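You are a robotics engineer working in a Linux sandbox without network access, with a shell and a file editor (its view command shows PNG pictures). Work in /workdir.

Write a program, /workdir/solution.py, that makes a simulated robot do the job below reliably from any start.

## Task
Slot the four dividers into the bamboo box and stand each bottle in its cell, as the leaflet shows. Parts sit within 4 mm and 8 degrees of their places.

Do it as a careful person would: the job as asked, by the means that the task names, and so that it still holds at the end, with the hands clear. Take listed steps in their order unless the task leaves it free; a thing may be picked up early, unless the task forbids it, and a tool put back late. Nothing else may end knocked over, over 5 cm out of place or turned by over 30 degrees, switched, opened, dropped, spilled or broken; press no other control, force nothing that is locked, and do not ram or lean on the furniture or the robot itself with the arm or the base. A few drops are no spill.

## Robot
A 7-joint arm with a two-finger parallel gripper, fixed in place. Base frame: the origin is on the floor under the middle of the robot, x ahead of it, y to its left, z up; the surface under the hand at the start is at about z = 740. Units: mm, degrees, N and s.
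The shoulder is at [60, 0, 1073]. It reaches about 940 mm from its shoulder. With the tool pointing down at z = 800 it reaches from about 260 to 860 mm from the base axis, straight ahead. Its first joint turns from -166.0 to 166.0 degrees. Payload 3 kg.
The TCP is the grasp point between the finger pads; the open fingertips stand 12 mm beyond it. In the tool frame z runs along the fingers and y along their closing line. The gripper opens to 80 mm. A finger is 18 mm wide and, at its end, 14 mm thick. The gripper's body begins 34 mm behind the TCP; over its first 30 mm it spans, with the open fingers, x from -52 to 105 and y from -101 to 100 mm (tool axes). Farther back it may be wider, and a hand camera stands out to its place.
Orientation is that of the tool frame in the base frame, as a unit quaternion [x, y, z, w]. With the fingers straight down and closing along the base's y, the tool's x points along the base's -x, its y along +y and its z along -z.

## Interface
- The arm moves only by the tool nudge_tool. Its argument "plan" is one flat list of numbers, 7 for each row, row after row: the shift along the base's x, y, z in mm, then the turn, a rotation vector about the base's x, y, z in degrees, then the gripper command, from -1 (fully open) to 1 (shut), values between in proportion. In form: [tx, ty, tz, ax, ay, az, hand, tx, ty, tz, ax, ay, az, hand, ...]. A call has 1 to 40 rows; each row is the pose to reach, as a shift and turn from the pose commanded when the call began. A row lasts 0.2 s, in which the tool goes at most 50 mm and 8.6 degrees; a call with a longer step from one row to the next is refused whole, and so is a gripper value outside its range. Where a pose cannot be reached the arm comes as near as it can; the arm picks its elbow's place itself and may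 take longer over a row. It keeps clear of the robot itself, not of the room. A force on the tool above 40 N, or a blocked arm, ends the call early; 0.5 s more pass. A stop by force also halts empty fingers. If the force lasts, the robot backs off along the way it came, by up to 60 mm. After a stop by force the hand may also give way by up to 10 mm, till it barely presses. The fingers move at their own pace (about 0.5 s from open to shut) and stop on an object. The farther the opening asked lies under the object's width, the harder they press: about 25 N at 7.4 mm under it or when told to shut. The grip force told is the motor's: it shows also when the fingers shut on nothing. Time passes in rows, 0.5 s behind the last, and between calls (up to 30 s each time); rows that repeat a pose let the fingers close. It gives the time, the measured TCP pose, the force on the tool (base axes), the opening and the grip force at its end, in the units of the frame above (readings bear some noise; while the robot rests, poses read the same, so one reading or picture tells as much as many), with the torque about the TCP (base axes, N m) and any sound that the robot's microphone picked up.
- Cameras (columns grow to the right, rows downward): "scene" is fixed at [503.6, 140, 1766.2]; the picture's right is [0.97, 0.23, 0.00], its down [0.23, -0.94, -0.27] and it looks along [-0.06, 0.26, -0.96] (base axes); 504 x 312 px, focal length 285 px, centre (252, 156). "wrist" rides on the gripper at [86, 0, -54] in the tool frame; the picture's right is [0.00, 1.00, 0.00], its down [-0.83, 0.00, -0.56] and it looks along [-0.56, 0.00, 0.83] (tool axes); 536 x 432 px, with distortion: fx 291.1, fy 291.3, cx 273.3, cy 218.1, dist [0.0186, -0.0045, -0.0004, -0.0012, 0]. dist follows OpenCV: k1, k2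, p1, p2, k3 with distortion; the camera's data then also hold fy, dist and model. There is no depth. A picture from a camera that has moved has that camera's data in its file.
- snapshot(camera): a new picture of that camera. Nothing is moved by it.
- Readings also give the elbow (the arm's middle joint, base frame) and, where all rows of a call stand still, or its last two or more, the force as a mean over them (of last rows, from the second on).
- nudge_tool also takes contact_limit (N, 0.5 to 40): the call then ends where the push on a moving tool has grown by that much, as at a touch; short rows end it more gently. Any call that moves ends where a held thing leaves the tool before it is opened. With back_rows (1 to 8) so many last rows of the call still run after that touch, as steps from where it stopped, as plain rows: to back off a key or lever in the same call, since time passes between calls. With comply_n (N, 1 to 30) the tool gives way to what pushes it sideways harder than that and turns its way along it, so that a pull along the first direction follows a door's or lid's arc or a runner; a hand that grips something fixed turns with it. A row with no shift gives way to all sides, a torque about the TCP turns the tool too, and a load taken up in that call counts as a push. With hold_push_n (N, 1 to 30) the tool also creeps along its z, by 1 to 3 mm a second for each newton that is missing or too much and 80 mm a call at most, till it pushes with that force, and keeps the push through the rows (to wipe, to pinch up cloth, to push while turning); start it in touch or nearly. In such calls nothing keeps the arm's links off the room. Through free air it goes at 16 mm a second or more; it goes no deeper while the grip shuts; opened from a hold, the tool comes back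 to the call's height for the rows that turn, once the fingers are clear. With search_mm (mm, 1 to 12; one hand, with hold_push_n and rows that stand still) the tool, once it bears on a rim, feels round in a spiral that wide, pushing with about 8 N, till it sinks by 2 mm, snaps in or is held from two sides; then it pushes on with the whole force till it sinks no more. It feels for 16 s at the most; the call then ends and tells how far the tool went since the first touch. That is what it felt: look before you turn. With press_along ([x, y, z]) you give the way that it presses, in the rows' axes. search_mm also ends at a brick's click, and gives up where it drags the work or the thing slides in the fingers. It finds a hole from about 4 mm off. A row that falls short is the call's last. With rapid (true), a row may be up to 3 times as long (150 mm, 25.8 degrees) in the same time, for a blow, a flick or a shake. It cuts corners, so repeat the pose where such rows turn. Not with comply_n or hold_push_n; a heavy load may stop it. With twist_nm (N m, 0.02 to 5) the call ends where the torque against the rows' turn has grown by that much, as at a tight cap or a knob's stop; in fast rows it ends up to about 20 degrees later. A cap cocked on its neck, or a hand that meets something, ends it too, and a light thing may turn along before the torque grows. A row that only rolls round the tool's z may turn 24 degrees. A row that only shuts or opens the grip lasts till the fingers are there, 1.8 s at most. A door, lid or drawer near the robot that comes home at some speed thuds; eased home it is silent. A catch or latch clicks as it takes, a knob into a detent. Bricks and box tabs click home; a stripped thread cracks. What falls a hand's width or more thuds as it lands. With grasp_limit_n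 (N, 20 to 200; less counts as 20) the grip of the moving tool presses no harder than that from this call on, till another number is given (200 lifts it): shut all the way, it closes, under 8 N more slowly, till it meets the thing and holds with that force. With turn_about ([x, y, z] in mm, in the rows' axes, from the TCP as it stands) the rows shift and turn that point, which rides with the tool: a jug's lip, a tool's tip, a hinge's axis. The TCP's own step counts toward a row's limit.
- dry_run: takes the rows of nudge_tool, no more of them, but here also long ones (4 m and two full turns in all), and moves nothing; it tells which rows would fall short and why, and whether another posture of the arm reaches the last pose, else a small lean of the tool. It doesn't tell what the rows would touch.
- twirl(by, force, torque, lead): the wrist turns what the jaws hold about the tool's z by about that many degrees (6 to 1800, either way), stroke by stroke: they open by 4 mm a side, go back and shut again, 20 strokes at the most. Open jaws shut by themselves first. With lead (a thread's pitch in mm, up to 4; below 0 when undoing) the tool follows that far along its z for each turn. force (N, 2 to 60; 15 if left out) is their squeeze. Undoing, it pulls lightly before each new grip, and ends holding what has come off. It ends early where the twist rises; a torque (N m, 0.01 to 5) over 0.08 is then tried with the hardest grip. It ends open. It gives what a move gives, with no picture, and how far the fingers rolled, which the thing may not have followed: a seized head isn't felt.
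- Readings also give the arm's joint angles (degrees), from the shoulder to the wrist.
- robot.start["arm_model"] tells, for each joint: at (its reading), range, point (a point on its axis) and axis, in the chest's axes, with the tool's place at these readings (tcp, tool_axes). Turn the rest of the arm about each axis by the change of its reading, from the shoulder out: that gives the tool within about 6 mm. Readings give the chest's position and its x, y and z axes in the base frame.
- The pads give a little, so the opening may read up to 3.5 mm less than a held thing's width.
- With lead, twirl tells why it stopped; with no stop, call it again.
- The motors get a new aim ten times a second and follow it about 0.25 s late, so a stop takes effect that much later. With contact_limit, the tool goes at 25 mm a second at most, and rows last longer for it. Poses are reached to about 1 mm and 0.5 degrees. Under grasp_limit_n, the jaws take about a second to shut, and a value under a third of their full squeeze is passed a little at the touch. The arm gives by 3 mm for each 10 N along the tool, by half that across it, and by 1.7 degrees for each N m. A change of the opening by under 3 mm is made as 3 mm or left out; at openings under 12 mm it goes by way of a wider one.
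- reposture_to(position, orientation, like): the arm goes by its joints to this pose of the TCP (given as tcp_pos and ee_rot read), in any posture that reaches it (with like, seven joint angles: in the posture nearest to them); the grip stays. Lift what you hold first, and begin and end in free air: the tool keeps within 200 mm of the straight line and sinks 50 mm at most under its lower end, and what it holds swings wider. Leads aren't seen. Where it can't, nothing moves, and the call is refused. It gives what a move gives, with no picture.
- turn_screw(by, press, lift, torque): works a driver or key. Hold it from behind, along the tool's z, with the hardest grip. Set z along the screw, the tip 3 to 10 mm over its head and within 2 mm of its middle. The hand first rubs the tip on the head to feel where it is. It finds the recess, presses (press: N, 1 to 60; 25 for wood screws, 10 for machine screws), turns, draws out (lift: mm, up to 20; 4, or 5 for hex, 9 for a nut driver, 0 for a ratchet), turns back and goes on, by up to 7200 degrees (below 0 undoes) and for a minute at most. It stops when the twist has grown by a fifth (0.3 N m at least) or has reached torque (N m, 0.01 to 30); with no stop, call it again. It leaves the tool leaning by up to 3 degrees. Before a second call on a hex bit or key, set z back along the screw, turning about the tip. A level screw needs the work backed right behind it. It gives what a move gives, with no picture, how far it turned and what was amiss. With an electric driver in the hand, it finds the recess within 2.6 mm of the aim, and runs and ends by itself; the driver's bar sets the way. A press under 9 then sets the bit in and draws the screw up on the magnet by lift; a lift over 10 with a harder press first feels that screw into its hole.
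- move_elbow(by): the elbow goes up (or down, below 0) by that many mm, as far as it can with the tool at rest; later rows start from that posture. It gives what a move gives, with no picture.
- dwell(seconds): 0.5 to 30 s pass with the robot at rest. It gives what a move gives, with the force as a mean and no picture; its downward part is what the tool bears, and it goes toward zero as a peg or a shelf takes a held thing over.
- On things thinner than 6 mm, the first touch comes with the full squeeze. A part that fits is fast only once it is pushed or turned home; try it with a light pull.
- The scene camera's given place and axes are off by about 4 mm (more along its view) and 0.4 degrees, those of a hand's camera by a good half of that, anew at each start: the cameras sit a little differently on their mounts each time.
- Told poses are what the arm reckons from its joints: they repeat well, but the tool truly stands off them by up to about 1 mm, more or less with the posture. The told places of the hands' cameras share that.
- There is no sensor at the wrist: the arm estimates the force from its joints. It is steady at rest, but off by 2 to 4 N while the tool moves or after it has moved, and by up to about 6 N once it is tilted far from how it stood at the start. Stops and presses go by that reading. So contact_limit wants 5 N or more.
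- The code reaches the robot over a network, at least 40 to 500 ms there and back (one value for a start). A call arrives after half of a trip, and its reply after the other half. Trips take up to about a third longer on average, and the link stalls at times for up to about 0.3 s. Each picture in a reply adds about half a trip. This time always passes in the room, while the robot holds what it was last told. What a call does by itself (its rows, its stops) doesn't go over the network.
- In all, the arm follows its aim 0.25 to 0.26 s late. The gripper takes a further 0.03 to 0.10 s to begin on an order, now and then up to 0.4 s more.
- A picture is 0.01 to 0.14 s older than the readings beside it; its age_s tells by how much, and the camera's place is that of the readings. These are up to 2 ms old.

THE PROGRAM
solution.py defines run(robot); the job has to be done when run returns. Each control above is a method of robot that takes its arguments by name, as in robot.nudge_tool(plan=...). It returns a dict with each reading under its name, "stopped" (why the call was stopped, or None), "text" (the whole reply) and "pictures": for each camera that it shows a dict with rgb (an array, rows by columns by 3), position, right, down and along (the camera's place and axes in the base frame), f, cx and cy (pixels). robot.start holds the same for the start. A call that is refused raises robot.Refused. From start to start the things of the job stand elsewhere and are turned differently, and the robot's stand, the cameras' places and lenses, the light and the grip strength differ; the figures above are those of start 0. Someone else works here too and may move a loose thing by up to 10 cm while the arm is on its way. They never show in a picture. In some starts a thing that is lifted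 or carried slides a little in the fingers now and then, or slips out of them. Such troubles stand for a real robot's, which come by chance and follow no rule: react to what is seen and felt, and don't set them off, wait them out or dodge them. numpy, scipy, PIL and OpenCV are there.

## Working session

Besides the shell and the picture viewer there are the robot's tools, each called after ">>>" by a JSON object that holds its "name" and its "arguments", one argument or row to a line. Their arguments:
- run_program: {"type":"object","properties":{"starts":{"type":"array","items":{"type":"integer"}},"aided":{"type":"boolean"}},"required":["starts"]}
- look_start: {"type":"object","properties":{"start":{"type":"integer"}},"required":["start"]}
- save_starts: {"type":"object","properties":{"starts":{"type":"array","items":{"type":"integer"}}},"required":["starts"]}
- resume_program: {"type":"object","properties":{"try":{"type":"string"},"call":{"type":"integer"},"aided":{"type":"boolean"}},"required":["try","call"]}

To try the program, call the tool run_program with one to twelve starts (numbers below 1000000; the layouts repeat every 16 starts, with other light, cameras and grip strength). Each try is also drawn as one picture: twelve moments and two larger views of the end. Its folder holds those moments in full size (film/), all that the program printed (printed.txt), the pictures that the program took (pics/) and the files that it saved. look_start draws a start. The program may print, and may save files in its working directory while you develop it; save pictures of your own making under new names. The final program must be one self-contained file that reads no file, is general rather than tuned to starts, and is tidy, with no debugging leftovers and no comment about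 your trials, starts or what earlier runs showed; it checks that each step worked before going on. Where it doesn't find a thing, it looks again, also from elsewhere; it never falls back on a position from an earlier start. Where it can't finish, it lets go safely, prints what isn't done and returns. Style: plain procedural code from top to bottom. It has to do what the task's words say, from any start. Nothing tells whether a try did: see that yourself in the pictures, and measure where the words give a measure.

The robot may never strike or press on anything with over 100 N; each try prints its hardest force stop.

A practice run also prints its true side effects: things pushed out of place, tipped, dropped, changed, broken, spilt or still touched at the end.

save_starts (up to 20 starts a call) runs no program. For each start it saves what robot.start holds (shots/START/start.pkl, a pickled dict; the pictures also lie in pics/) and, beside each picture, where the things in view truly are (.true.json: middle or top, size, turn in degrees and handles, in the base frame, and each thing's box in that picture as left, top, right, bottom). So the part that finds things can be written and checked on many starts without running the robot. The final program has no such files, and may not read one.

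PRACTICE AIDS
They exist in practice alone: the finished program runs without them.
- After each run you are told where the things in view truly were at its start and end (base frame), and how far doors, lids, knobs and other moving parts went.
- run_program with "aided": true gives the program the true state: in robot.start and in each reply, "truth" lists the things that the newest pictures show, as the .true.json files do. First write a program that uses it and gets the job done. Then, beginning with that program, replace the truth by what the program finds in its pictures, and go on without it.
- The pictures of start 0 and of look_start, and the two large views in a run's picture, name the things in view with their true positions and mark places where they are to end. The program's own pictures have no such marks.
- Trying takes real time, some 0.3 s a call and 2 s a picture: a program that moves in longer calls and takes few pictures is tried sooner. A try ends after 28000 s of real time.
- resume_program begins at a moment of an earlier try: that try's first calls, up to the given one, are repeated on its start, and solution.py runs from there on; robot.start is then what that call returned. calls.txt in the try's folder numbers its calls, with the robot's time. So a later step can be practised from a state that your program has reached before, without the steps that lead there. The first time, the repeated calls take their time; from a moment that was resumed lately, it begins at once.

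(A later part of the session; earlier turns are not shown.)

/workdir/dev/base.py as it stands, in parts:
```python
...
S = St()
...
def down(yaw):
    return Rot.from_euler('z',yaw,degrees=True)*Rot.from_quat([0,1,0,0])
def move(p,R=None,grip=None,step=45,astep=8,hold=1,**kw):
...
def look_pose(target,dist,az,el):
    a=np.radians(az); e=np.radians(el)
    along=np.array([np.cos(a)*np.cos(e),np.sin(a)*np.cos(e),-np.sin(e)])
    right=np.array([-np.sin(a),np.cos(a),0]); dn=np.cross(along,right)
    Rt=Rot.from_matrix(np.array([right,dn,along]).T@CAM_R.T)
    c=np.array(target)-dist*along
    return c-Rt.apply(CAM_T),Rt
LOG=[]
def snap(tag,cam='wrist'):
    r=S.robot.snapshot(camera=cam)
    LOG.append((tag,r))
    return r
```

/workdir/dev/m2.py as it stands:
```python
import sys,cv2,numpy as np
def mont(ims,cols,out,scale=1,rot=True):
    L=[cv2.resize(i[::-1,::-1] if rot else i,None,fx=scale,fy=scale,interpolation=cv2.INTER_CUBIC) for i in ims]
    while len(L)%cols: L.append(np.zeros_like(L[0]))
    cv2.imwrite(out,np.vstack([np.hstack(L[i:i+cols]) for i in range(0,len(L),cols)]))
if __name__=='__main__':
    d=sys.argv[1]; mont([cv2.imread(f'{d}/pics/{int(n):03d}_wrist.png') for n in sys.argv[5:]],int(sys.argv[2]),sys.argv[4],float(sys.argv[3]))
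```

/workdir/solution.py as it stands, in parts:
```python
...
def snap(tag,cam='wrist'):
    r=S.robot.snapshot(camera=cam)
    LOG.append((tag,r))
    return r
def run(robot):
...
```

View /workdir/dev/a.png

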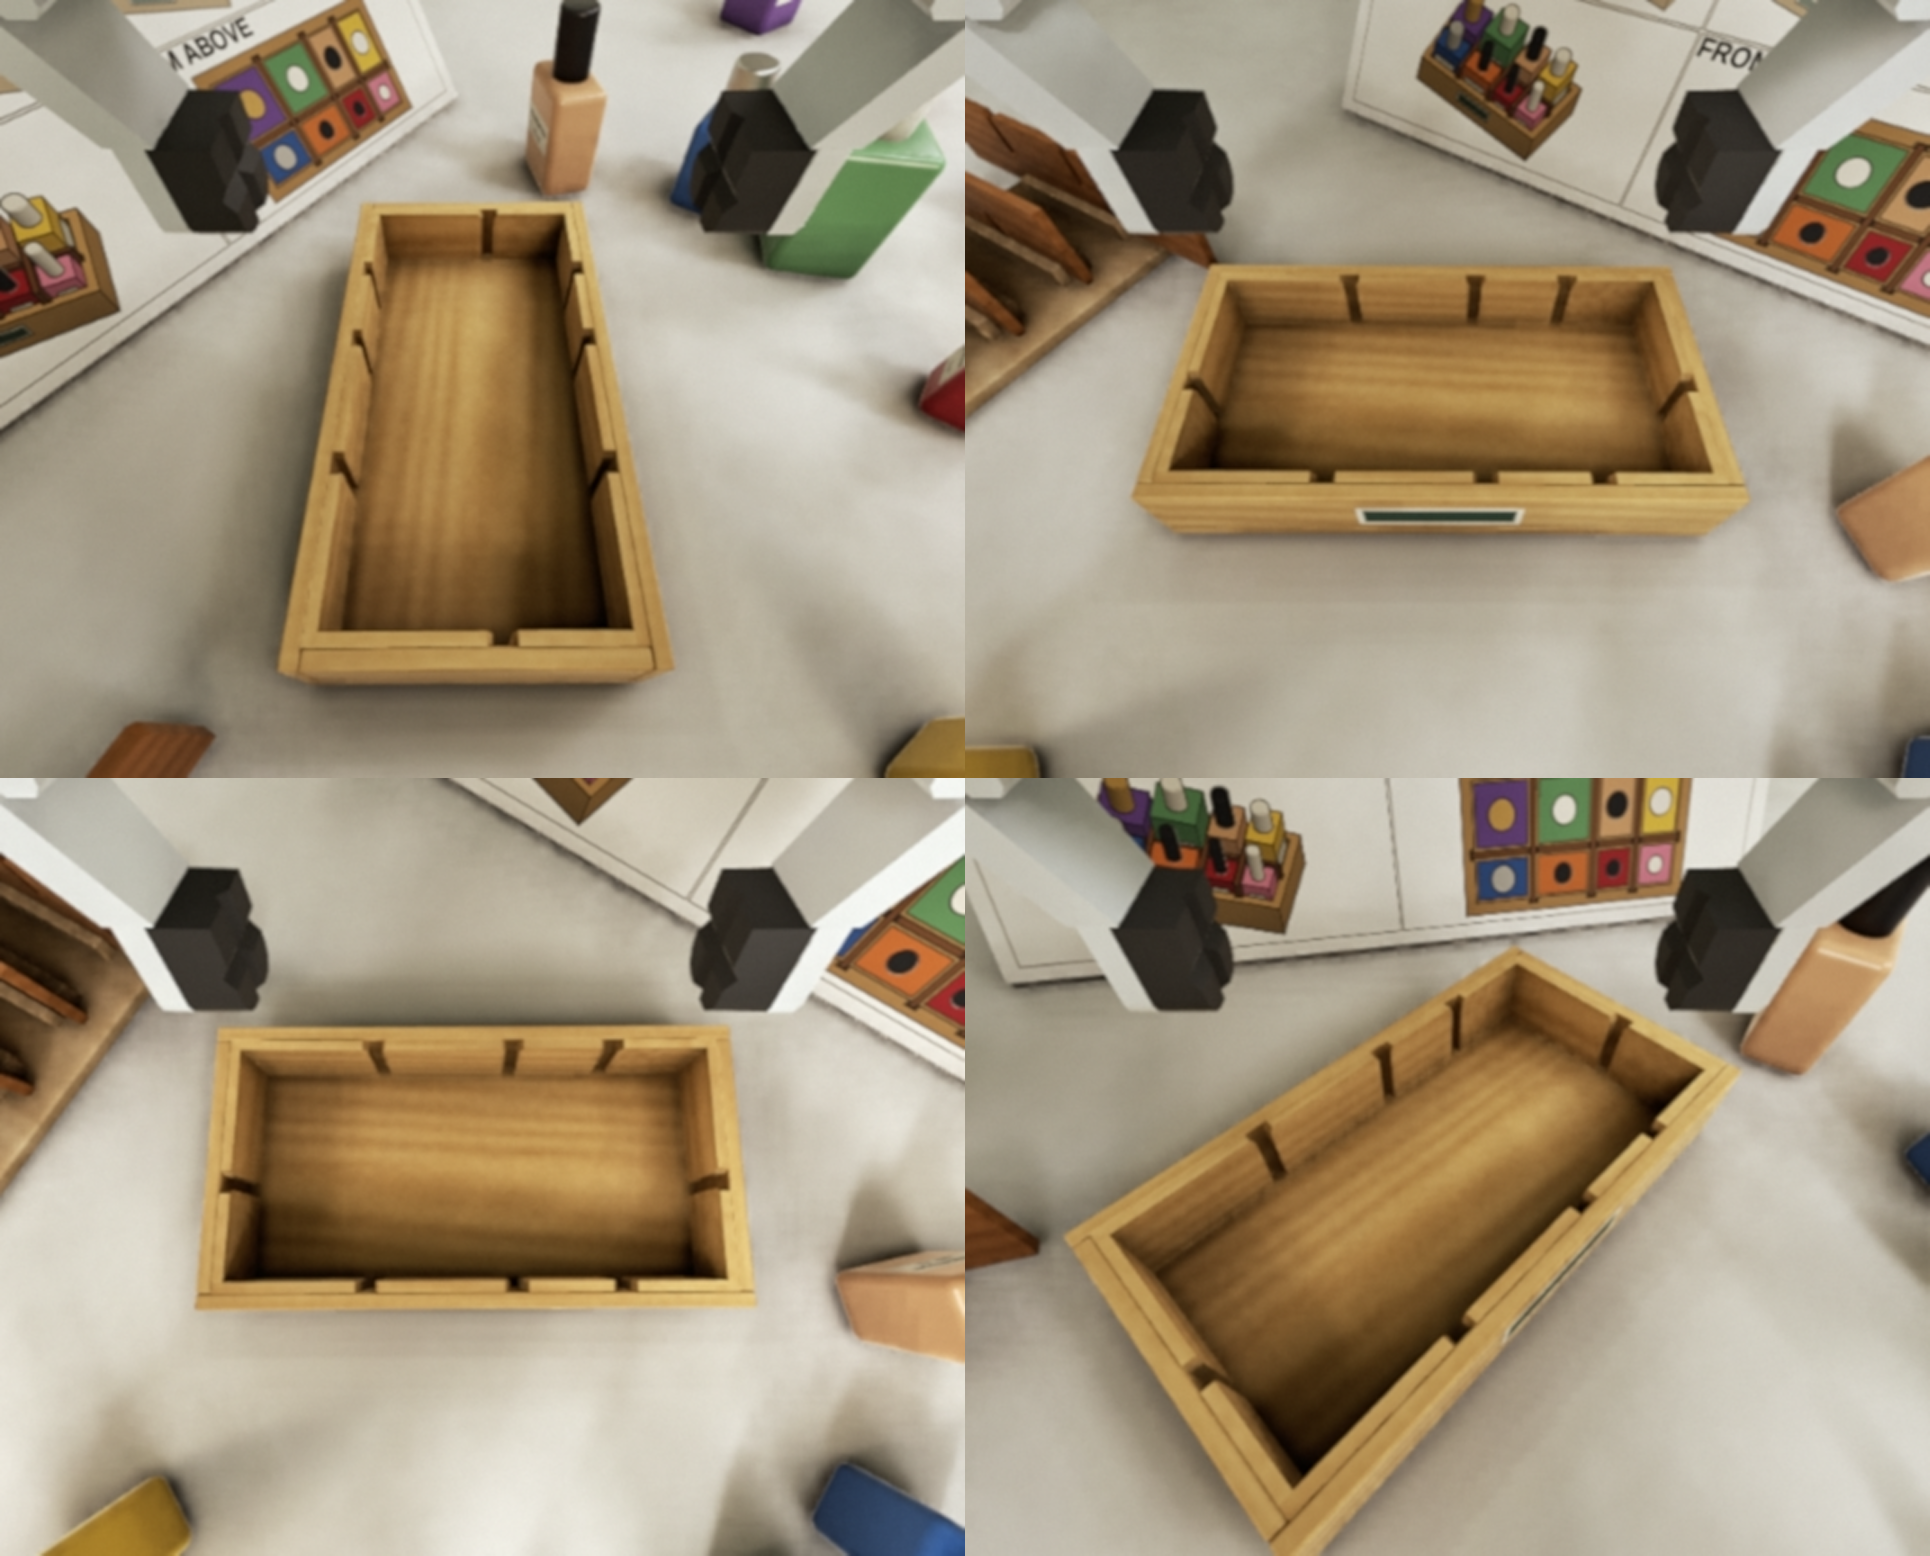

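View /workdir/dev/b.png

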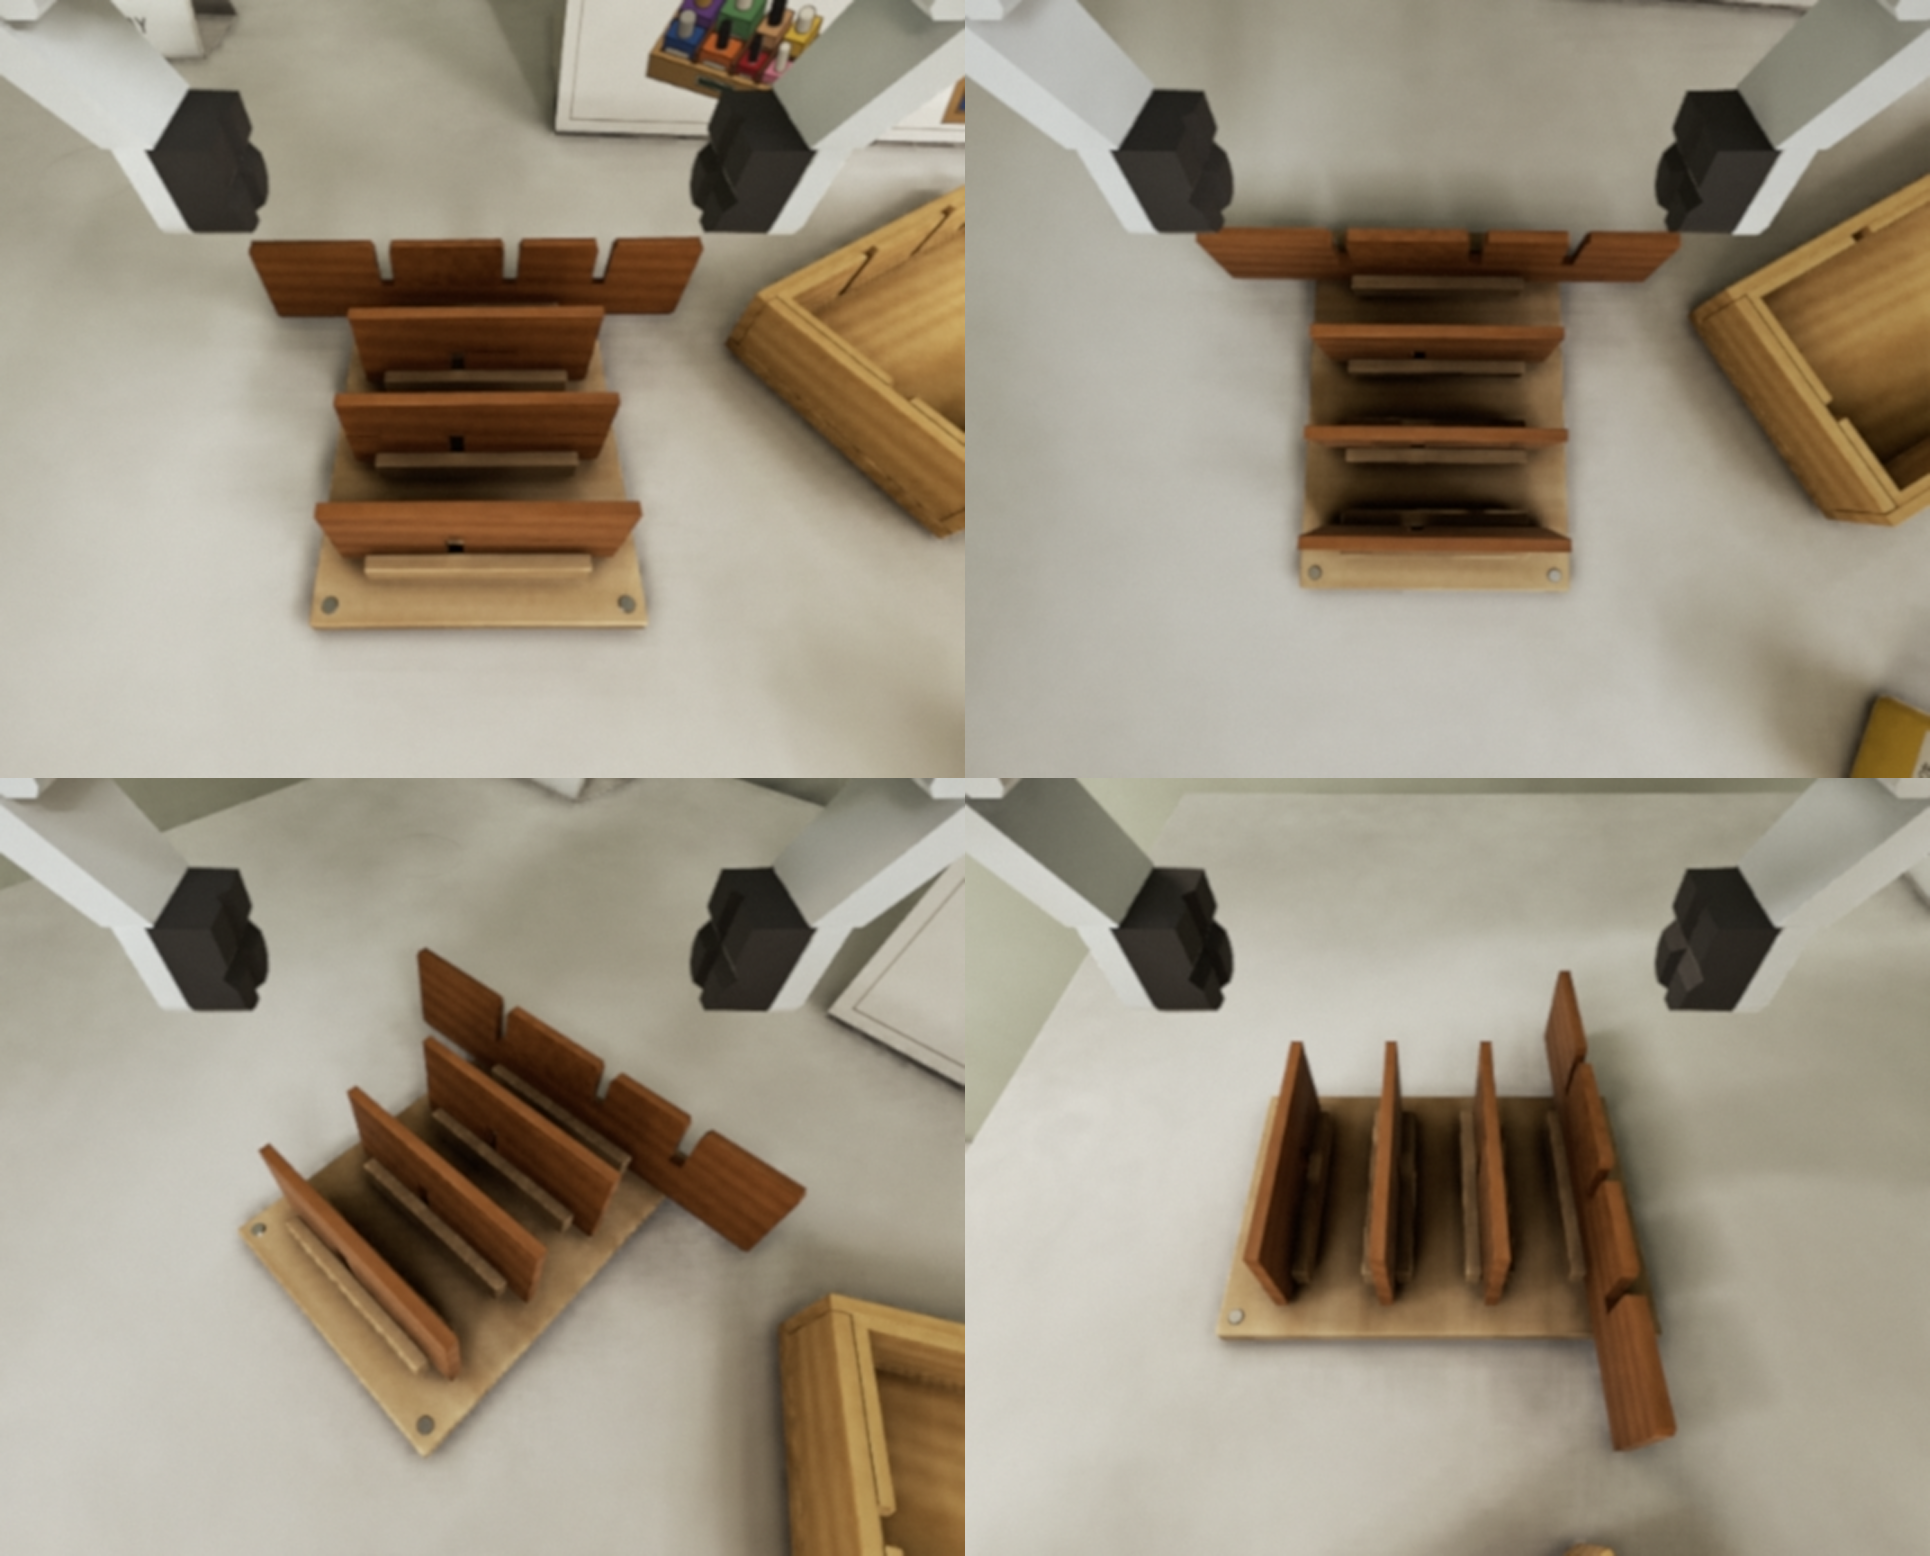

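View /workdir/dev/c.png

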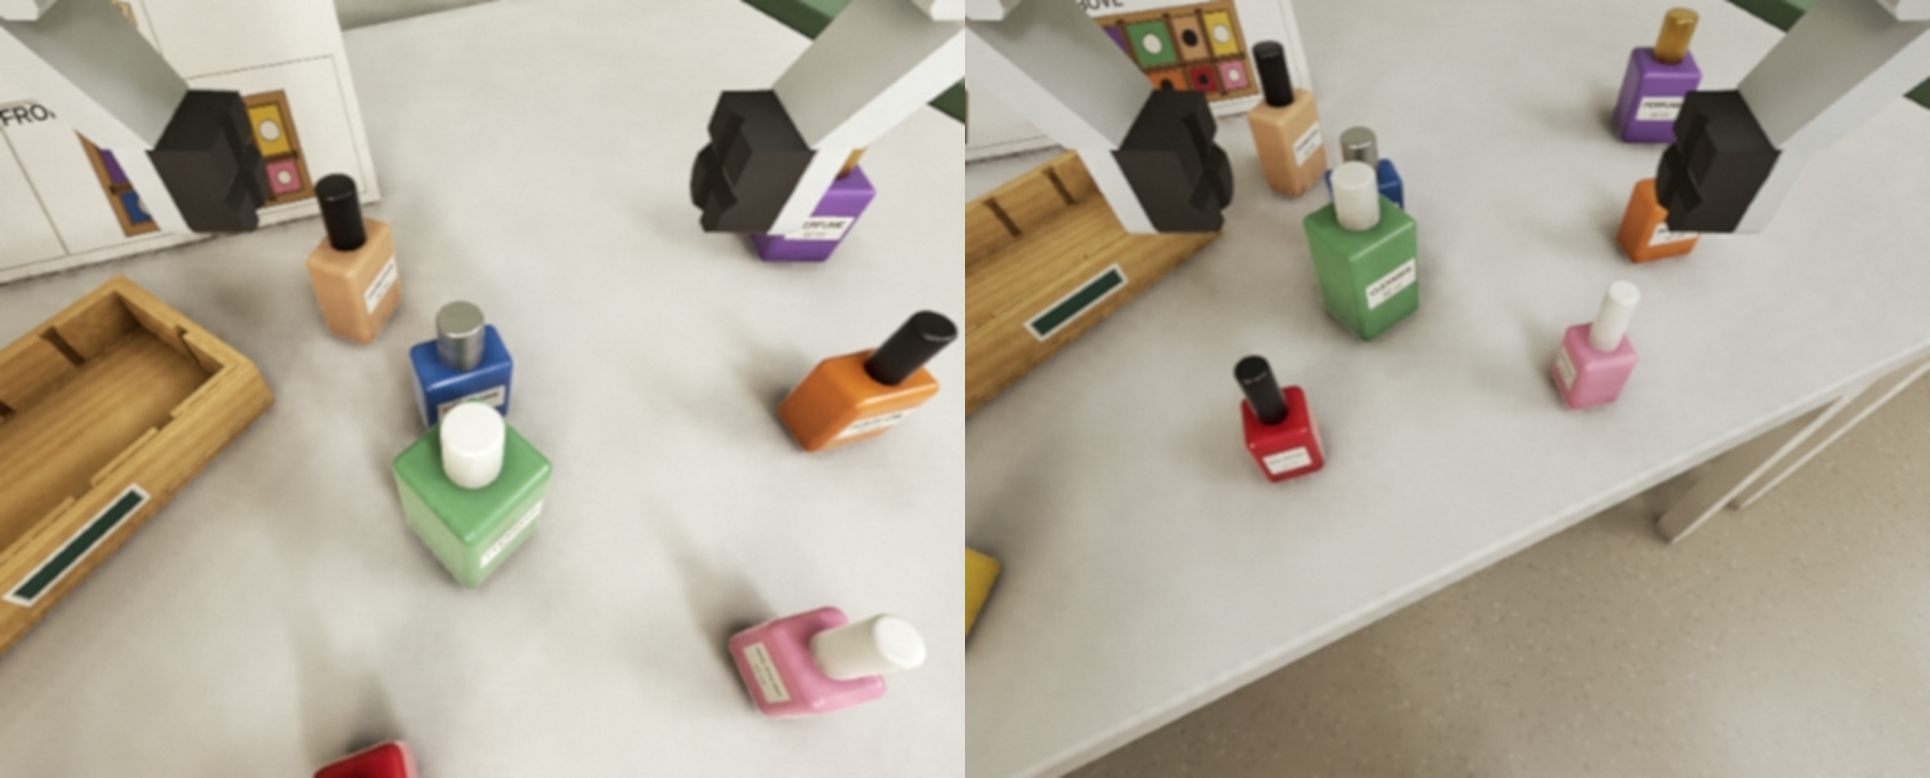

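```bash
cd /workdir; cat > dev/chk.py <<'E'
import pickle, json, numpy as np, cv2
from scipy.spatial.transform import Rotation as Rot
L=[];F=[]
for s in range(16):
    d=pickle.load(open(f'shots/{s}/start.pkl','rb'))
    sc=d['pictures']['scene']; w=d['pictures']['wrist']
    R=Rot.from_quat(d['ee_rot']).as_matrix()
    C=np.array([w['right'],w['down'],w['along']]).T
    t=R.T@(w['position']-d['tcp_pos']); M=R.T@C
    k=(740-sc['position'][2])/sc['along'][2]
    print(s,t.round(1),Rot.from_matrix(M).as_euler('xyz',degrees=True).round(2),w['cx'],w['cy'],(sc['position']+k*sc['along']).round(), [ (x['centre'],x['yaw']) for x in json.load(open(f'shots/{s}/pics/000_wrist.true.json'))['things'] if x['name']=='leaflet'])
    F.append(cv2.resize(w['rgb'][295:390,95:175],None,fx=2,fy=2))
pos={0:(343,150),1:(330,130),2:(310,103),3:(252,66),4:(193,88),5:(225,95),6:(335,92),7:(228,85),8:(258,84),9:(333,108),10:(258,80),11:(246,121),12:(193,122),13:(193,112),14:(318,104),15:(270,99)}
for s in range(16):
    d=pickle.load(open(f'shots/{s}/start.pkl','rb')); x,y=pos[s]
    L.append(cv2.resize(d['pictures']['scene']['rgb'][y-28:y+28,x-35:x+35],None,fx=4,fy=4,interpolation=cv2.INTER_CUBIC))
cv2.imwrite('dev/a.png',np.vstack([np.hstack(L[i*4:i*4+4]) for i in range(4)])[:,:,::-1])
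cv2.imwrite('dev/b.png',np.vstack([np.hstack(F[i*8:i*8+8]) for i in range(2)])[:,:,::-1])
E
python3 dev/chk.py
```

```text
0 [ 84.7  -1.5 -53.9] [-3.430e+01 -8.000e-02  9.006e+01] 273.3 218.1 [436. 422. 740.] []
1 [ 84.9  -1.5 -53.9] [-3.425e+01 -4.000e-02  8.996e+01] 273.3 218.1 [480. 412. 740.] []
2 [ 85.   -1.6 -54.2] [-3.419e+01  6.000e-02  9.004e+01] 273.3 218.1 [425. 448. 740.] []
3 [ 85.   -1.4 -54.3] [-3.435e+01 -7.000e-02  9.004e+01] 273.3 218.1 [311. 482. 740.] []
4 [ 84.8  -1.3 -54.1] [-3.424e+01 -2.000e-02  8.993e+01] 273.3 218.1 [374. 402. 740.] []
5 [ 84.7  -1.3 -54.1] [-3.419e+01 -3.000e-02  8.992e+01] 273.3 218.1 [401. 483. 740.] []
6 [ 84.7  -1.3 -54. ] [-3.421e+01  1.000e-02  9.009e+01] 273.3 218.1 [458. 435. 740.] []
7 [ 84.4  -1.3 -54.2] [-34.12  -0.09  89.97] 273.3 218.1 [324. 529. 740.] []
8 [ 84.6  -1.4 -54.3] [-34.3    0.1   90.04] 273.3 218.1 [454. 364. 740.] []
9 [ 84.4  -1.8 -54.2] [-3.420e+01  3.000e-02  8.995e+01] 273.3 218.1 [473. 400. 740.] []
10 [ 84.7  -1.1 -54.2] [-3.422e+01 -4.000e-02  8.998e+01] 273.3 218.1 [413. 460. 740.] []
11 [ 84.6  -1.5 -54.4] [-3.418e+01  4.000e-02  8.998e+01] 273.3 218.1 [604. 188. 740.] [([798.0, 246.0, 873.0], -80.0)]
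12 [ 84.7  -1.3 -54.1] [-3.418e+01  2.000e-02  8.992e+01] 273.3 218.1 [514. 382. 740.] [([623.0, 647.0, 873.0], -50.0)]
13 [ 84.7  -1.1 -54.2] [-3.420e+01 -9.000e-02  9.007e+01] 273.3 218.1 [246. 535. 740.] [([435.0, 805.0, 873.0], -52.0)]
14 [ 84.6  -1.3 -54.1] [-3.422e+01  4.000e-02  9.009e+01] 273.3 218.1 [472. 472. 740.] []
15 [ 84.8  -1.4 -54.2] [-3.418e+01  3.000e-02  9.000e+01] 273.3 218.1 [443. 507. 740.] [([624.0, 678.0, 873.0], -41.0)]
```

View /workdir/dev/a.png

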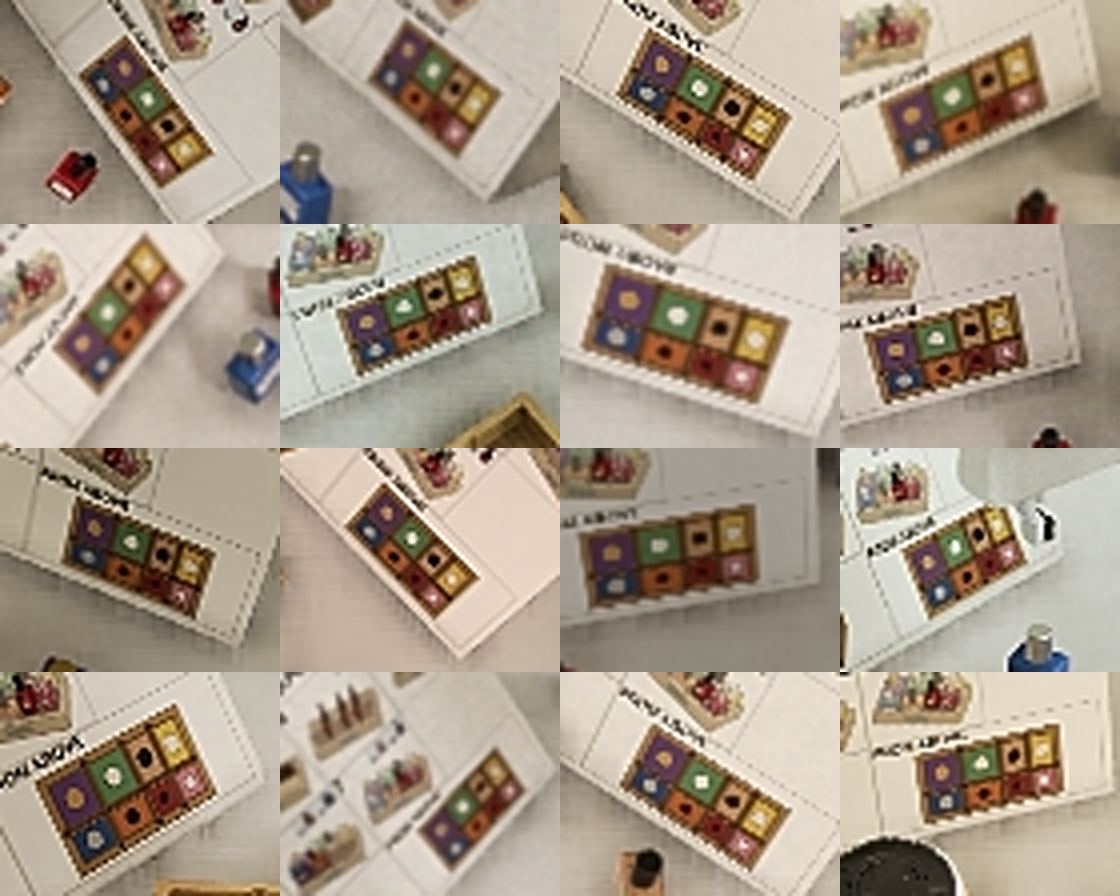

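View /workdir/dev/b.png

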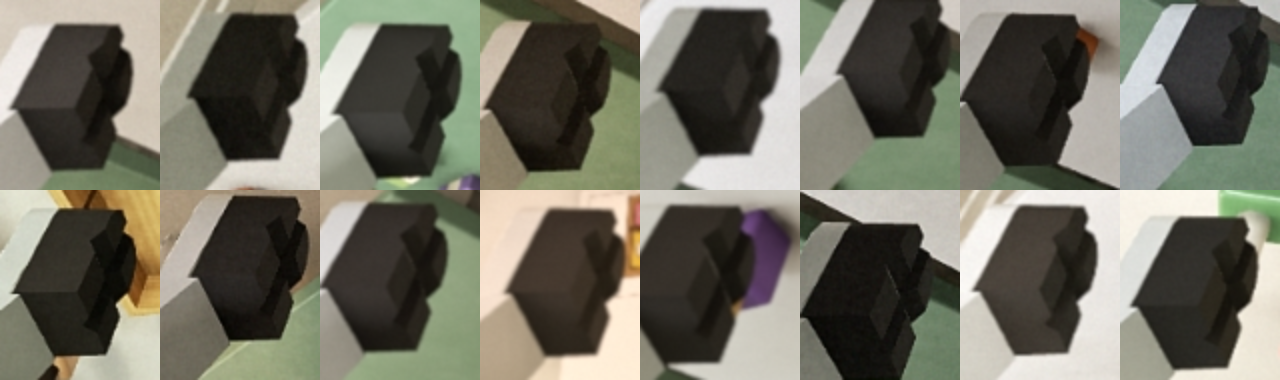

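```bash
cd /workdir; cat dev/base.py > solution.py; cat >> solution.py <<'E'
def run(robot):
    S.robot=robot; S.last=robot.start; S.grip=-1
    move([300,420,1060],down(40))
    for yaw in (80,170):
        move([60,466,1060],down(yaw)); snap('hand','scene')
    move([300,420,1000],down(75))
    for g in (-1,-0.5,0,0.4,0.7,1):
        move([150,400,900],down(45),grip=g,hold=4); r=snap('fing'); print(g,r['width'])
    B=np.array([418,485,760.])
    move([380,450,900],down(0),grip=-1)
    for az in (-60,-15,30,75,120,165,210):
        p,R=look_pose(B,230,az,56)
        r=move(p,R); snap('box')
    # grooves close
    c,s=np.cos(np.radians(-15)),np.sin(np.radians(-15))
    def bp(x,y,z): return B+[c*x-s*y,s*x+c*y,z]
    move([380,450,900],down(75))
    move(bp(16,15,40),down(75)); snap('groove')
    move(bp(-41,15,40),down(75)); snap('groove')
    # accuracy test
    move(bp(0,0,100),down(75))
    for k in range(8):
        d=[[0,0,-30],[0.5,0,0],[0.5,0,0],[0,1,0],[0,-0.5,0],[-1,0,0],[0,0,-10],[0,0,0]][k]
        rv=[0,0,0.3] if k in (2,3) else [0,0,0]
        r=robot.nudge_tool(plan=[*d,*rv,-1]*2); S.last=r
        q=robot.snapshot(camera='wrist'); w=q['pictures']['wrist']
        print(d,rv,r['tcp_pos'],q['tcp_pos'],r['ee_rot'],w['position'],w['right'],r['force'])
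    move([380,420,940],down(75))
    for B in [(520,300,780),(420,200,780),(670,130,780),(280,350,780)]:
        for az in (-50,20,100,180):
            p,R=look_pose(B,260,az,56)
            r=move(p,R); snap('bot')
        move(p,down(90))
    move([300,400,1000],down(60))
    B=np.array([212,622,770.])
    for az in (-20,45,110,170,225):
        p,R=look_pose(B,220,az,56)
        r=move(p,R); snap('rack')
    print(robot.dry_run(plan=[0,230,-100,0,0,0,-1])['text'])
    pickle.dump(LOG,open('log.pkl','wb'))
E
```

```text
(no output)
```

>>> {"name": "run_program", "arguments": {
  "starts": [12],
  "aided": true
}}

```text
start 12: the program crashed; ended at 16 s after 8 calls; force stops 0; side effects: none; picture: runs/004_start12/film.png
truly, at the start (base frame, mm): bamboo box middle [418.0, 485.0, 759.0], turned -15.0 degrees; long divider middle [255.0, 665.0, 771.0], turned -45.0 degrees; short divider middle [226.0, 636.0, 771.0], turned -45.0 degrees; short divider middle [198.0, 608.0, 771.0], turned -45.0 degrees; short divider middle [170.0, 580.0, 771.0], turned -45.0 degrees; perfume bottle middle [746.0, 139.0, 784.0], turned 109.0 degrees; cleanser bottle middle [476.0, 275.0, 789.0], turned 153.0 degrees; foundation bottle middle [582.0, 385.0, 788.0], turned 178.0 degrees; sunscreen bottle middle [243.0, 377.0, 785.0], turned 18.0 degrees; cologne bottle middle [537.0, 303.0, 779.0], turned 130.0 degrees; hair oil bottle middle [597.0, 112.0, 782.0], turned 125.0 degrees; nail polish bottle middle [365.0, 271.0, 780.0], turned 128.0 degrees; nail polish bottle middle [462.0, 134.0, 780.0], turned -147.0 degrees; leaflet middle [623.0, 647.0, 873.0], turned -50.0 degrees
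truly, at the end (base frame, mm): bamboo box middle [418.0, 485.0, 759.0], turned -15.0 degrees; long divider middle [255.0, 665.0, 771.0], turned -45.0 degrees; short divider middle [226.0, 636.0, 771.0], turned -45.0 degrees; short divider middle [198.0, 608.0, 771.0], turned -45.0 degrees; short divider middle [170.0, 580.0, 771.0], turned -45.0 degrees; foundation bottle middle [582.0, 385.0, 788.0], turned 178.0 degrees; sunscreen bottle middle [243.0, 377.0, 785.0], turned 18.0 degrees; nail polish bottle middle [365.0, 271.0, 780.0], turned 128.0 degrees
Traceback (most recent call last):
  File "solution.py", line 40, in run
    move([150,400,900],down(45),grip=g,hold=4); r=snap('fing'); print(g,r['width'])
                                                                        ~^^^^^^^^^
KeyError: 'width'
```

```bash
cd /workdir; python3 - <<'E'
s=open('solution.py').read()
s=s.replace("    LOG.append((tag,r))\n","    r={**S.last,**r}\n    LOG.append((tag,r))\n")
s=s.replace("print(d,rv,r['tcp_pos'],q['tcp_pos'],","print(d,rv,list(q),r['tcp_pos'],")
open('solution.py','w').write(s)
E
```

```text
(no output)
```

>>> {"name": "run_program", "arguments": {
  "starts": [12],
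  "aided": true
}}

```text
start 12: the program ran to its end; ended at 183 s after 104 calls; force stops 0; side effects: none; picture: runs/005_start12/film.png
truly, at the start (base frame, mm): bamboo box middle [418.0, 485.0, 759.0], turned -15.0 degrees; long divider middle [255.0, 665.0, 771.0], turned -45.0 degrees; short divider middle [226.0, 636.0, 771.0], turned -45.0 degrees; short divider middle [198.0, 608.0, 771.0], turned -45.0 degrees; short divider middle [170.0, 580.0, 771.0], turned -45.0 degrees; perfume bottle middle [746.0, 139.0, 784.0], turned 109.0 degrees; cleanser bottle middle [476.0, 275.0, 789.0], turned 153.0 degrees; foundation bottle middle [582.0, 385.0, 788.0], turned 178.0 degrees; sunscreen bottle middle [243.0, 377.0, 785.0], turned 18.0 degrees; cologne bottle middle [537.0, 303.0, 779.0], turned 130.0 degrees; hair oil bottle middle [597.0, 112.0, 782.0], turned 125.0 degrees; nail polish bottle middle [365.0, 271.0, 780.0], turned 128.0 degrees; nail polish bottle middle [462.0, 134.0, 780.0], turned -147.0 degrees; leaflet middle [623.0, 647.0, 873.0], turned -50.0 degrees
truly, at the end (base frame, mm): bamboo box middle [404.0, 394.0, 759.0], turned -17.0 degrees; long divider middle [255.0, 665.0, 771.0], turned -45.0 degrees; short divider middle [226.0, 636.0, 771.0], turned -45.0 degrees; short divider middle [198.0, 608.0, 771.0], turned -45.0 degrees; short divider middle [170.0, 580.0, 771.0], turned -45.0 degrees; perfume bottle middle [746.0, 139.0, 784.0], turned 109.0 degrees; cleanser bottle middle [476.0, 275.0, 789.0], turned 153.0 degrees; foundation bottle middle [582.0, 385.0, 788.0], turned 178.0 degrees; sunscreen bottle middle [243.0, 377.0, 785.0], turned 18.0 degrees; cologne bottle middle [537.0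, 303.0, 779.0], turned 130.0 degrees; hair oil bottle middle [597.0, 112.0, 782.0], turned 125.0 degrees; nail polish bottle middle [365.0, 271.0, 780.0], turned 128.0 degrees; nail polish bottle middle [462.0, 134.0, 780.0], turned -147.0 degrees; leaflet middle [623.0, 647.0, 873.0], turned -50.0 degrees
-1 80.0
-0.5 60.0
0 40.0
0.4 24.0
0.7 12.0
1 0.0
[0, 0, -30] [0, 0, 0] ['stopped', 'text', 'taken', 'truth', 'pictures'] [417.2, 484.9, 830.1] [-0.609, 0.793, 0.001, 0.003] [396.6 402.6 883.8] [-0.9662  0.2576 -0.0016] [0.7, 0.7, -0.2]
[0.5, 0, 0] [0, 0, 0] ['stopped', 'text', 'taken', 'truth', 'pictures'] [418.3, 484.6, 830.0] [-0.609, 0.793, 0.001, 0.003] [397.4 402.5 883.7] [-0.9662  0.2579 -0.0017] [0.3, 0.6, -0.2]
[0.5, 0, 0] [0, 0, 0.3] ['stopped', 'text', 'taken', 'truth', 'pictures'] [418.2, 484.7, 830.1] [-0.609, 0.793, 0.001, 0.003] [397.4 402.5 883.8] [-0.9662  0.2579 -0.0017] [0.4, 0.5, -0.1]
[0, 1, 0] [0, 0, 0.3] ['stopped', 'text', 'taken', 'truth', 'pictures'] [419.1, 486.1, 830.1] [-0.612, 0.791, 0.003, 0.001] [399.1 403.4 883.7] [-0.9682  0.2504  0.0046] [1.0, -1.0, -0.5]
[0, -0.5, 0] [0, 0, 0] ['stopped', 'text', 'taken', 'truth', 'pictures'] [419.1, 486.2, 830.2] [-0.612, 0.791, 0.003, 0.001] [399.1 403.4 883.7] [-0.9682  0.2505  0.0046] [0.8, -1.0, -0.4]
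[-1, 0, 0] [0, 0, 0] ['stopped', 'text', 'taken', 'truth', 'pictures'] [418.0, 486.3, 830.2] [-0.612, 0.791, 0.003, 0.001] [398.5 403.6 883.9] [-0.9681  0.2505  0.0045] [1.2, -0.9, -0.9]
[0, 0, -10] [0, 0, 0] ['stopped', 'text', 'taken', 'truth', 'pictures'] [418.2, 485.9, 820.0] [-0.611, 0.791, 0.003, 0.001] [398.  403.4 873.9] [-0.9682  0.2503  0.0047] [1.0, 0.6, -1.8]
[0, 0, 0] [0, 0, 0] ['stopped', 'text', 'taken', 'truth', 'pictures'] [417.9, 486.0, 819.9] [-0.612, 0.791, 0.003, 0.001] [398.1 403.4 873.9] [-0.9682  0.2504  0.0047] [1.0, 0.2, -1.9]
would fall short: row 1 (row 1: the arm is stretched; short by 100.0 mm and 0.0 degrees; no clear posture reaches the last pose from here)
```

```bash
cd /workdir; cat > dev/v.py <<'E'
import pickle,sys,cv2,numpy as np
sys.path.insert(0,'dev')
from m2 import mont
LOG=pickle.load(open('runs/005_start12/log.pkl','rb'))
for i,(t,r) in enumerate(LOG):
    if t in('box','groove','hand'): print(i,t,r['time'],[ (x['centre'],x['yaw']) for x in r['truth'] if 'box' in x['name']],r['taken'])
g=lambda tag,c='wrist':[r['pictures'][c]['rgb'][:,:,::-1] for t,r in LOG if t==tag]
mont(g('hand','scene'),2,'dev/a.png',1.9,rot=False)
mont(g('fing')+g('groove'),4,'dev/b.png',0.9)
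E
python3 dev/v.py
```

```text
0 hand 4.3 [([418.0, 485.0, 759.0], -15.0)] 
1 hand 8.5 [([418.0, 485.0, 759.0], -15.0)] 
8 box 34.4 [([418.0, 485.0, 759.0], -15.0)] 
9 box 37.4 [([418.0, 485.0, 759.0], -15.0)] 
10 box 40.3 [([418.0, 485.0, 759.0], -15.0)] 
11 box 43.3 [([418.0, 485.0, 759.0], -15.0)] 
12 box 46.3 [([418.0, 485.0, 759.0], -15.0)] 
13 box 49.4 [([418.0, 485.0, 759.0], -15.0)] 
14 box 52.4 [([418.0, 485.0, 759.0], -15.0)] 
15 groove 59.4 [([404.0, 394.0, 759.0], -17.0)] 
16 groove 61.6 [([404.0, 394.0, 759.0], -17.0)] 
```

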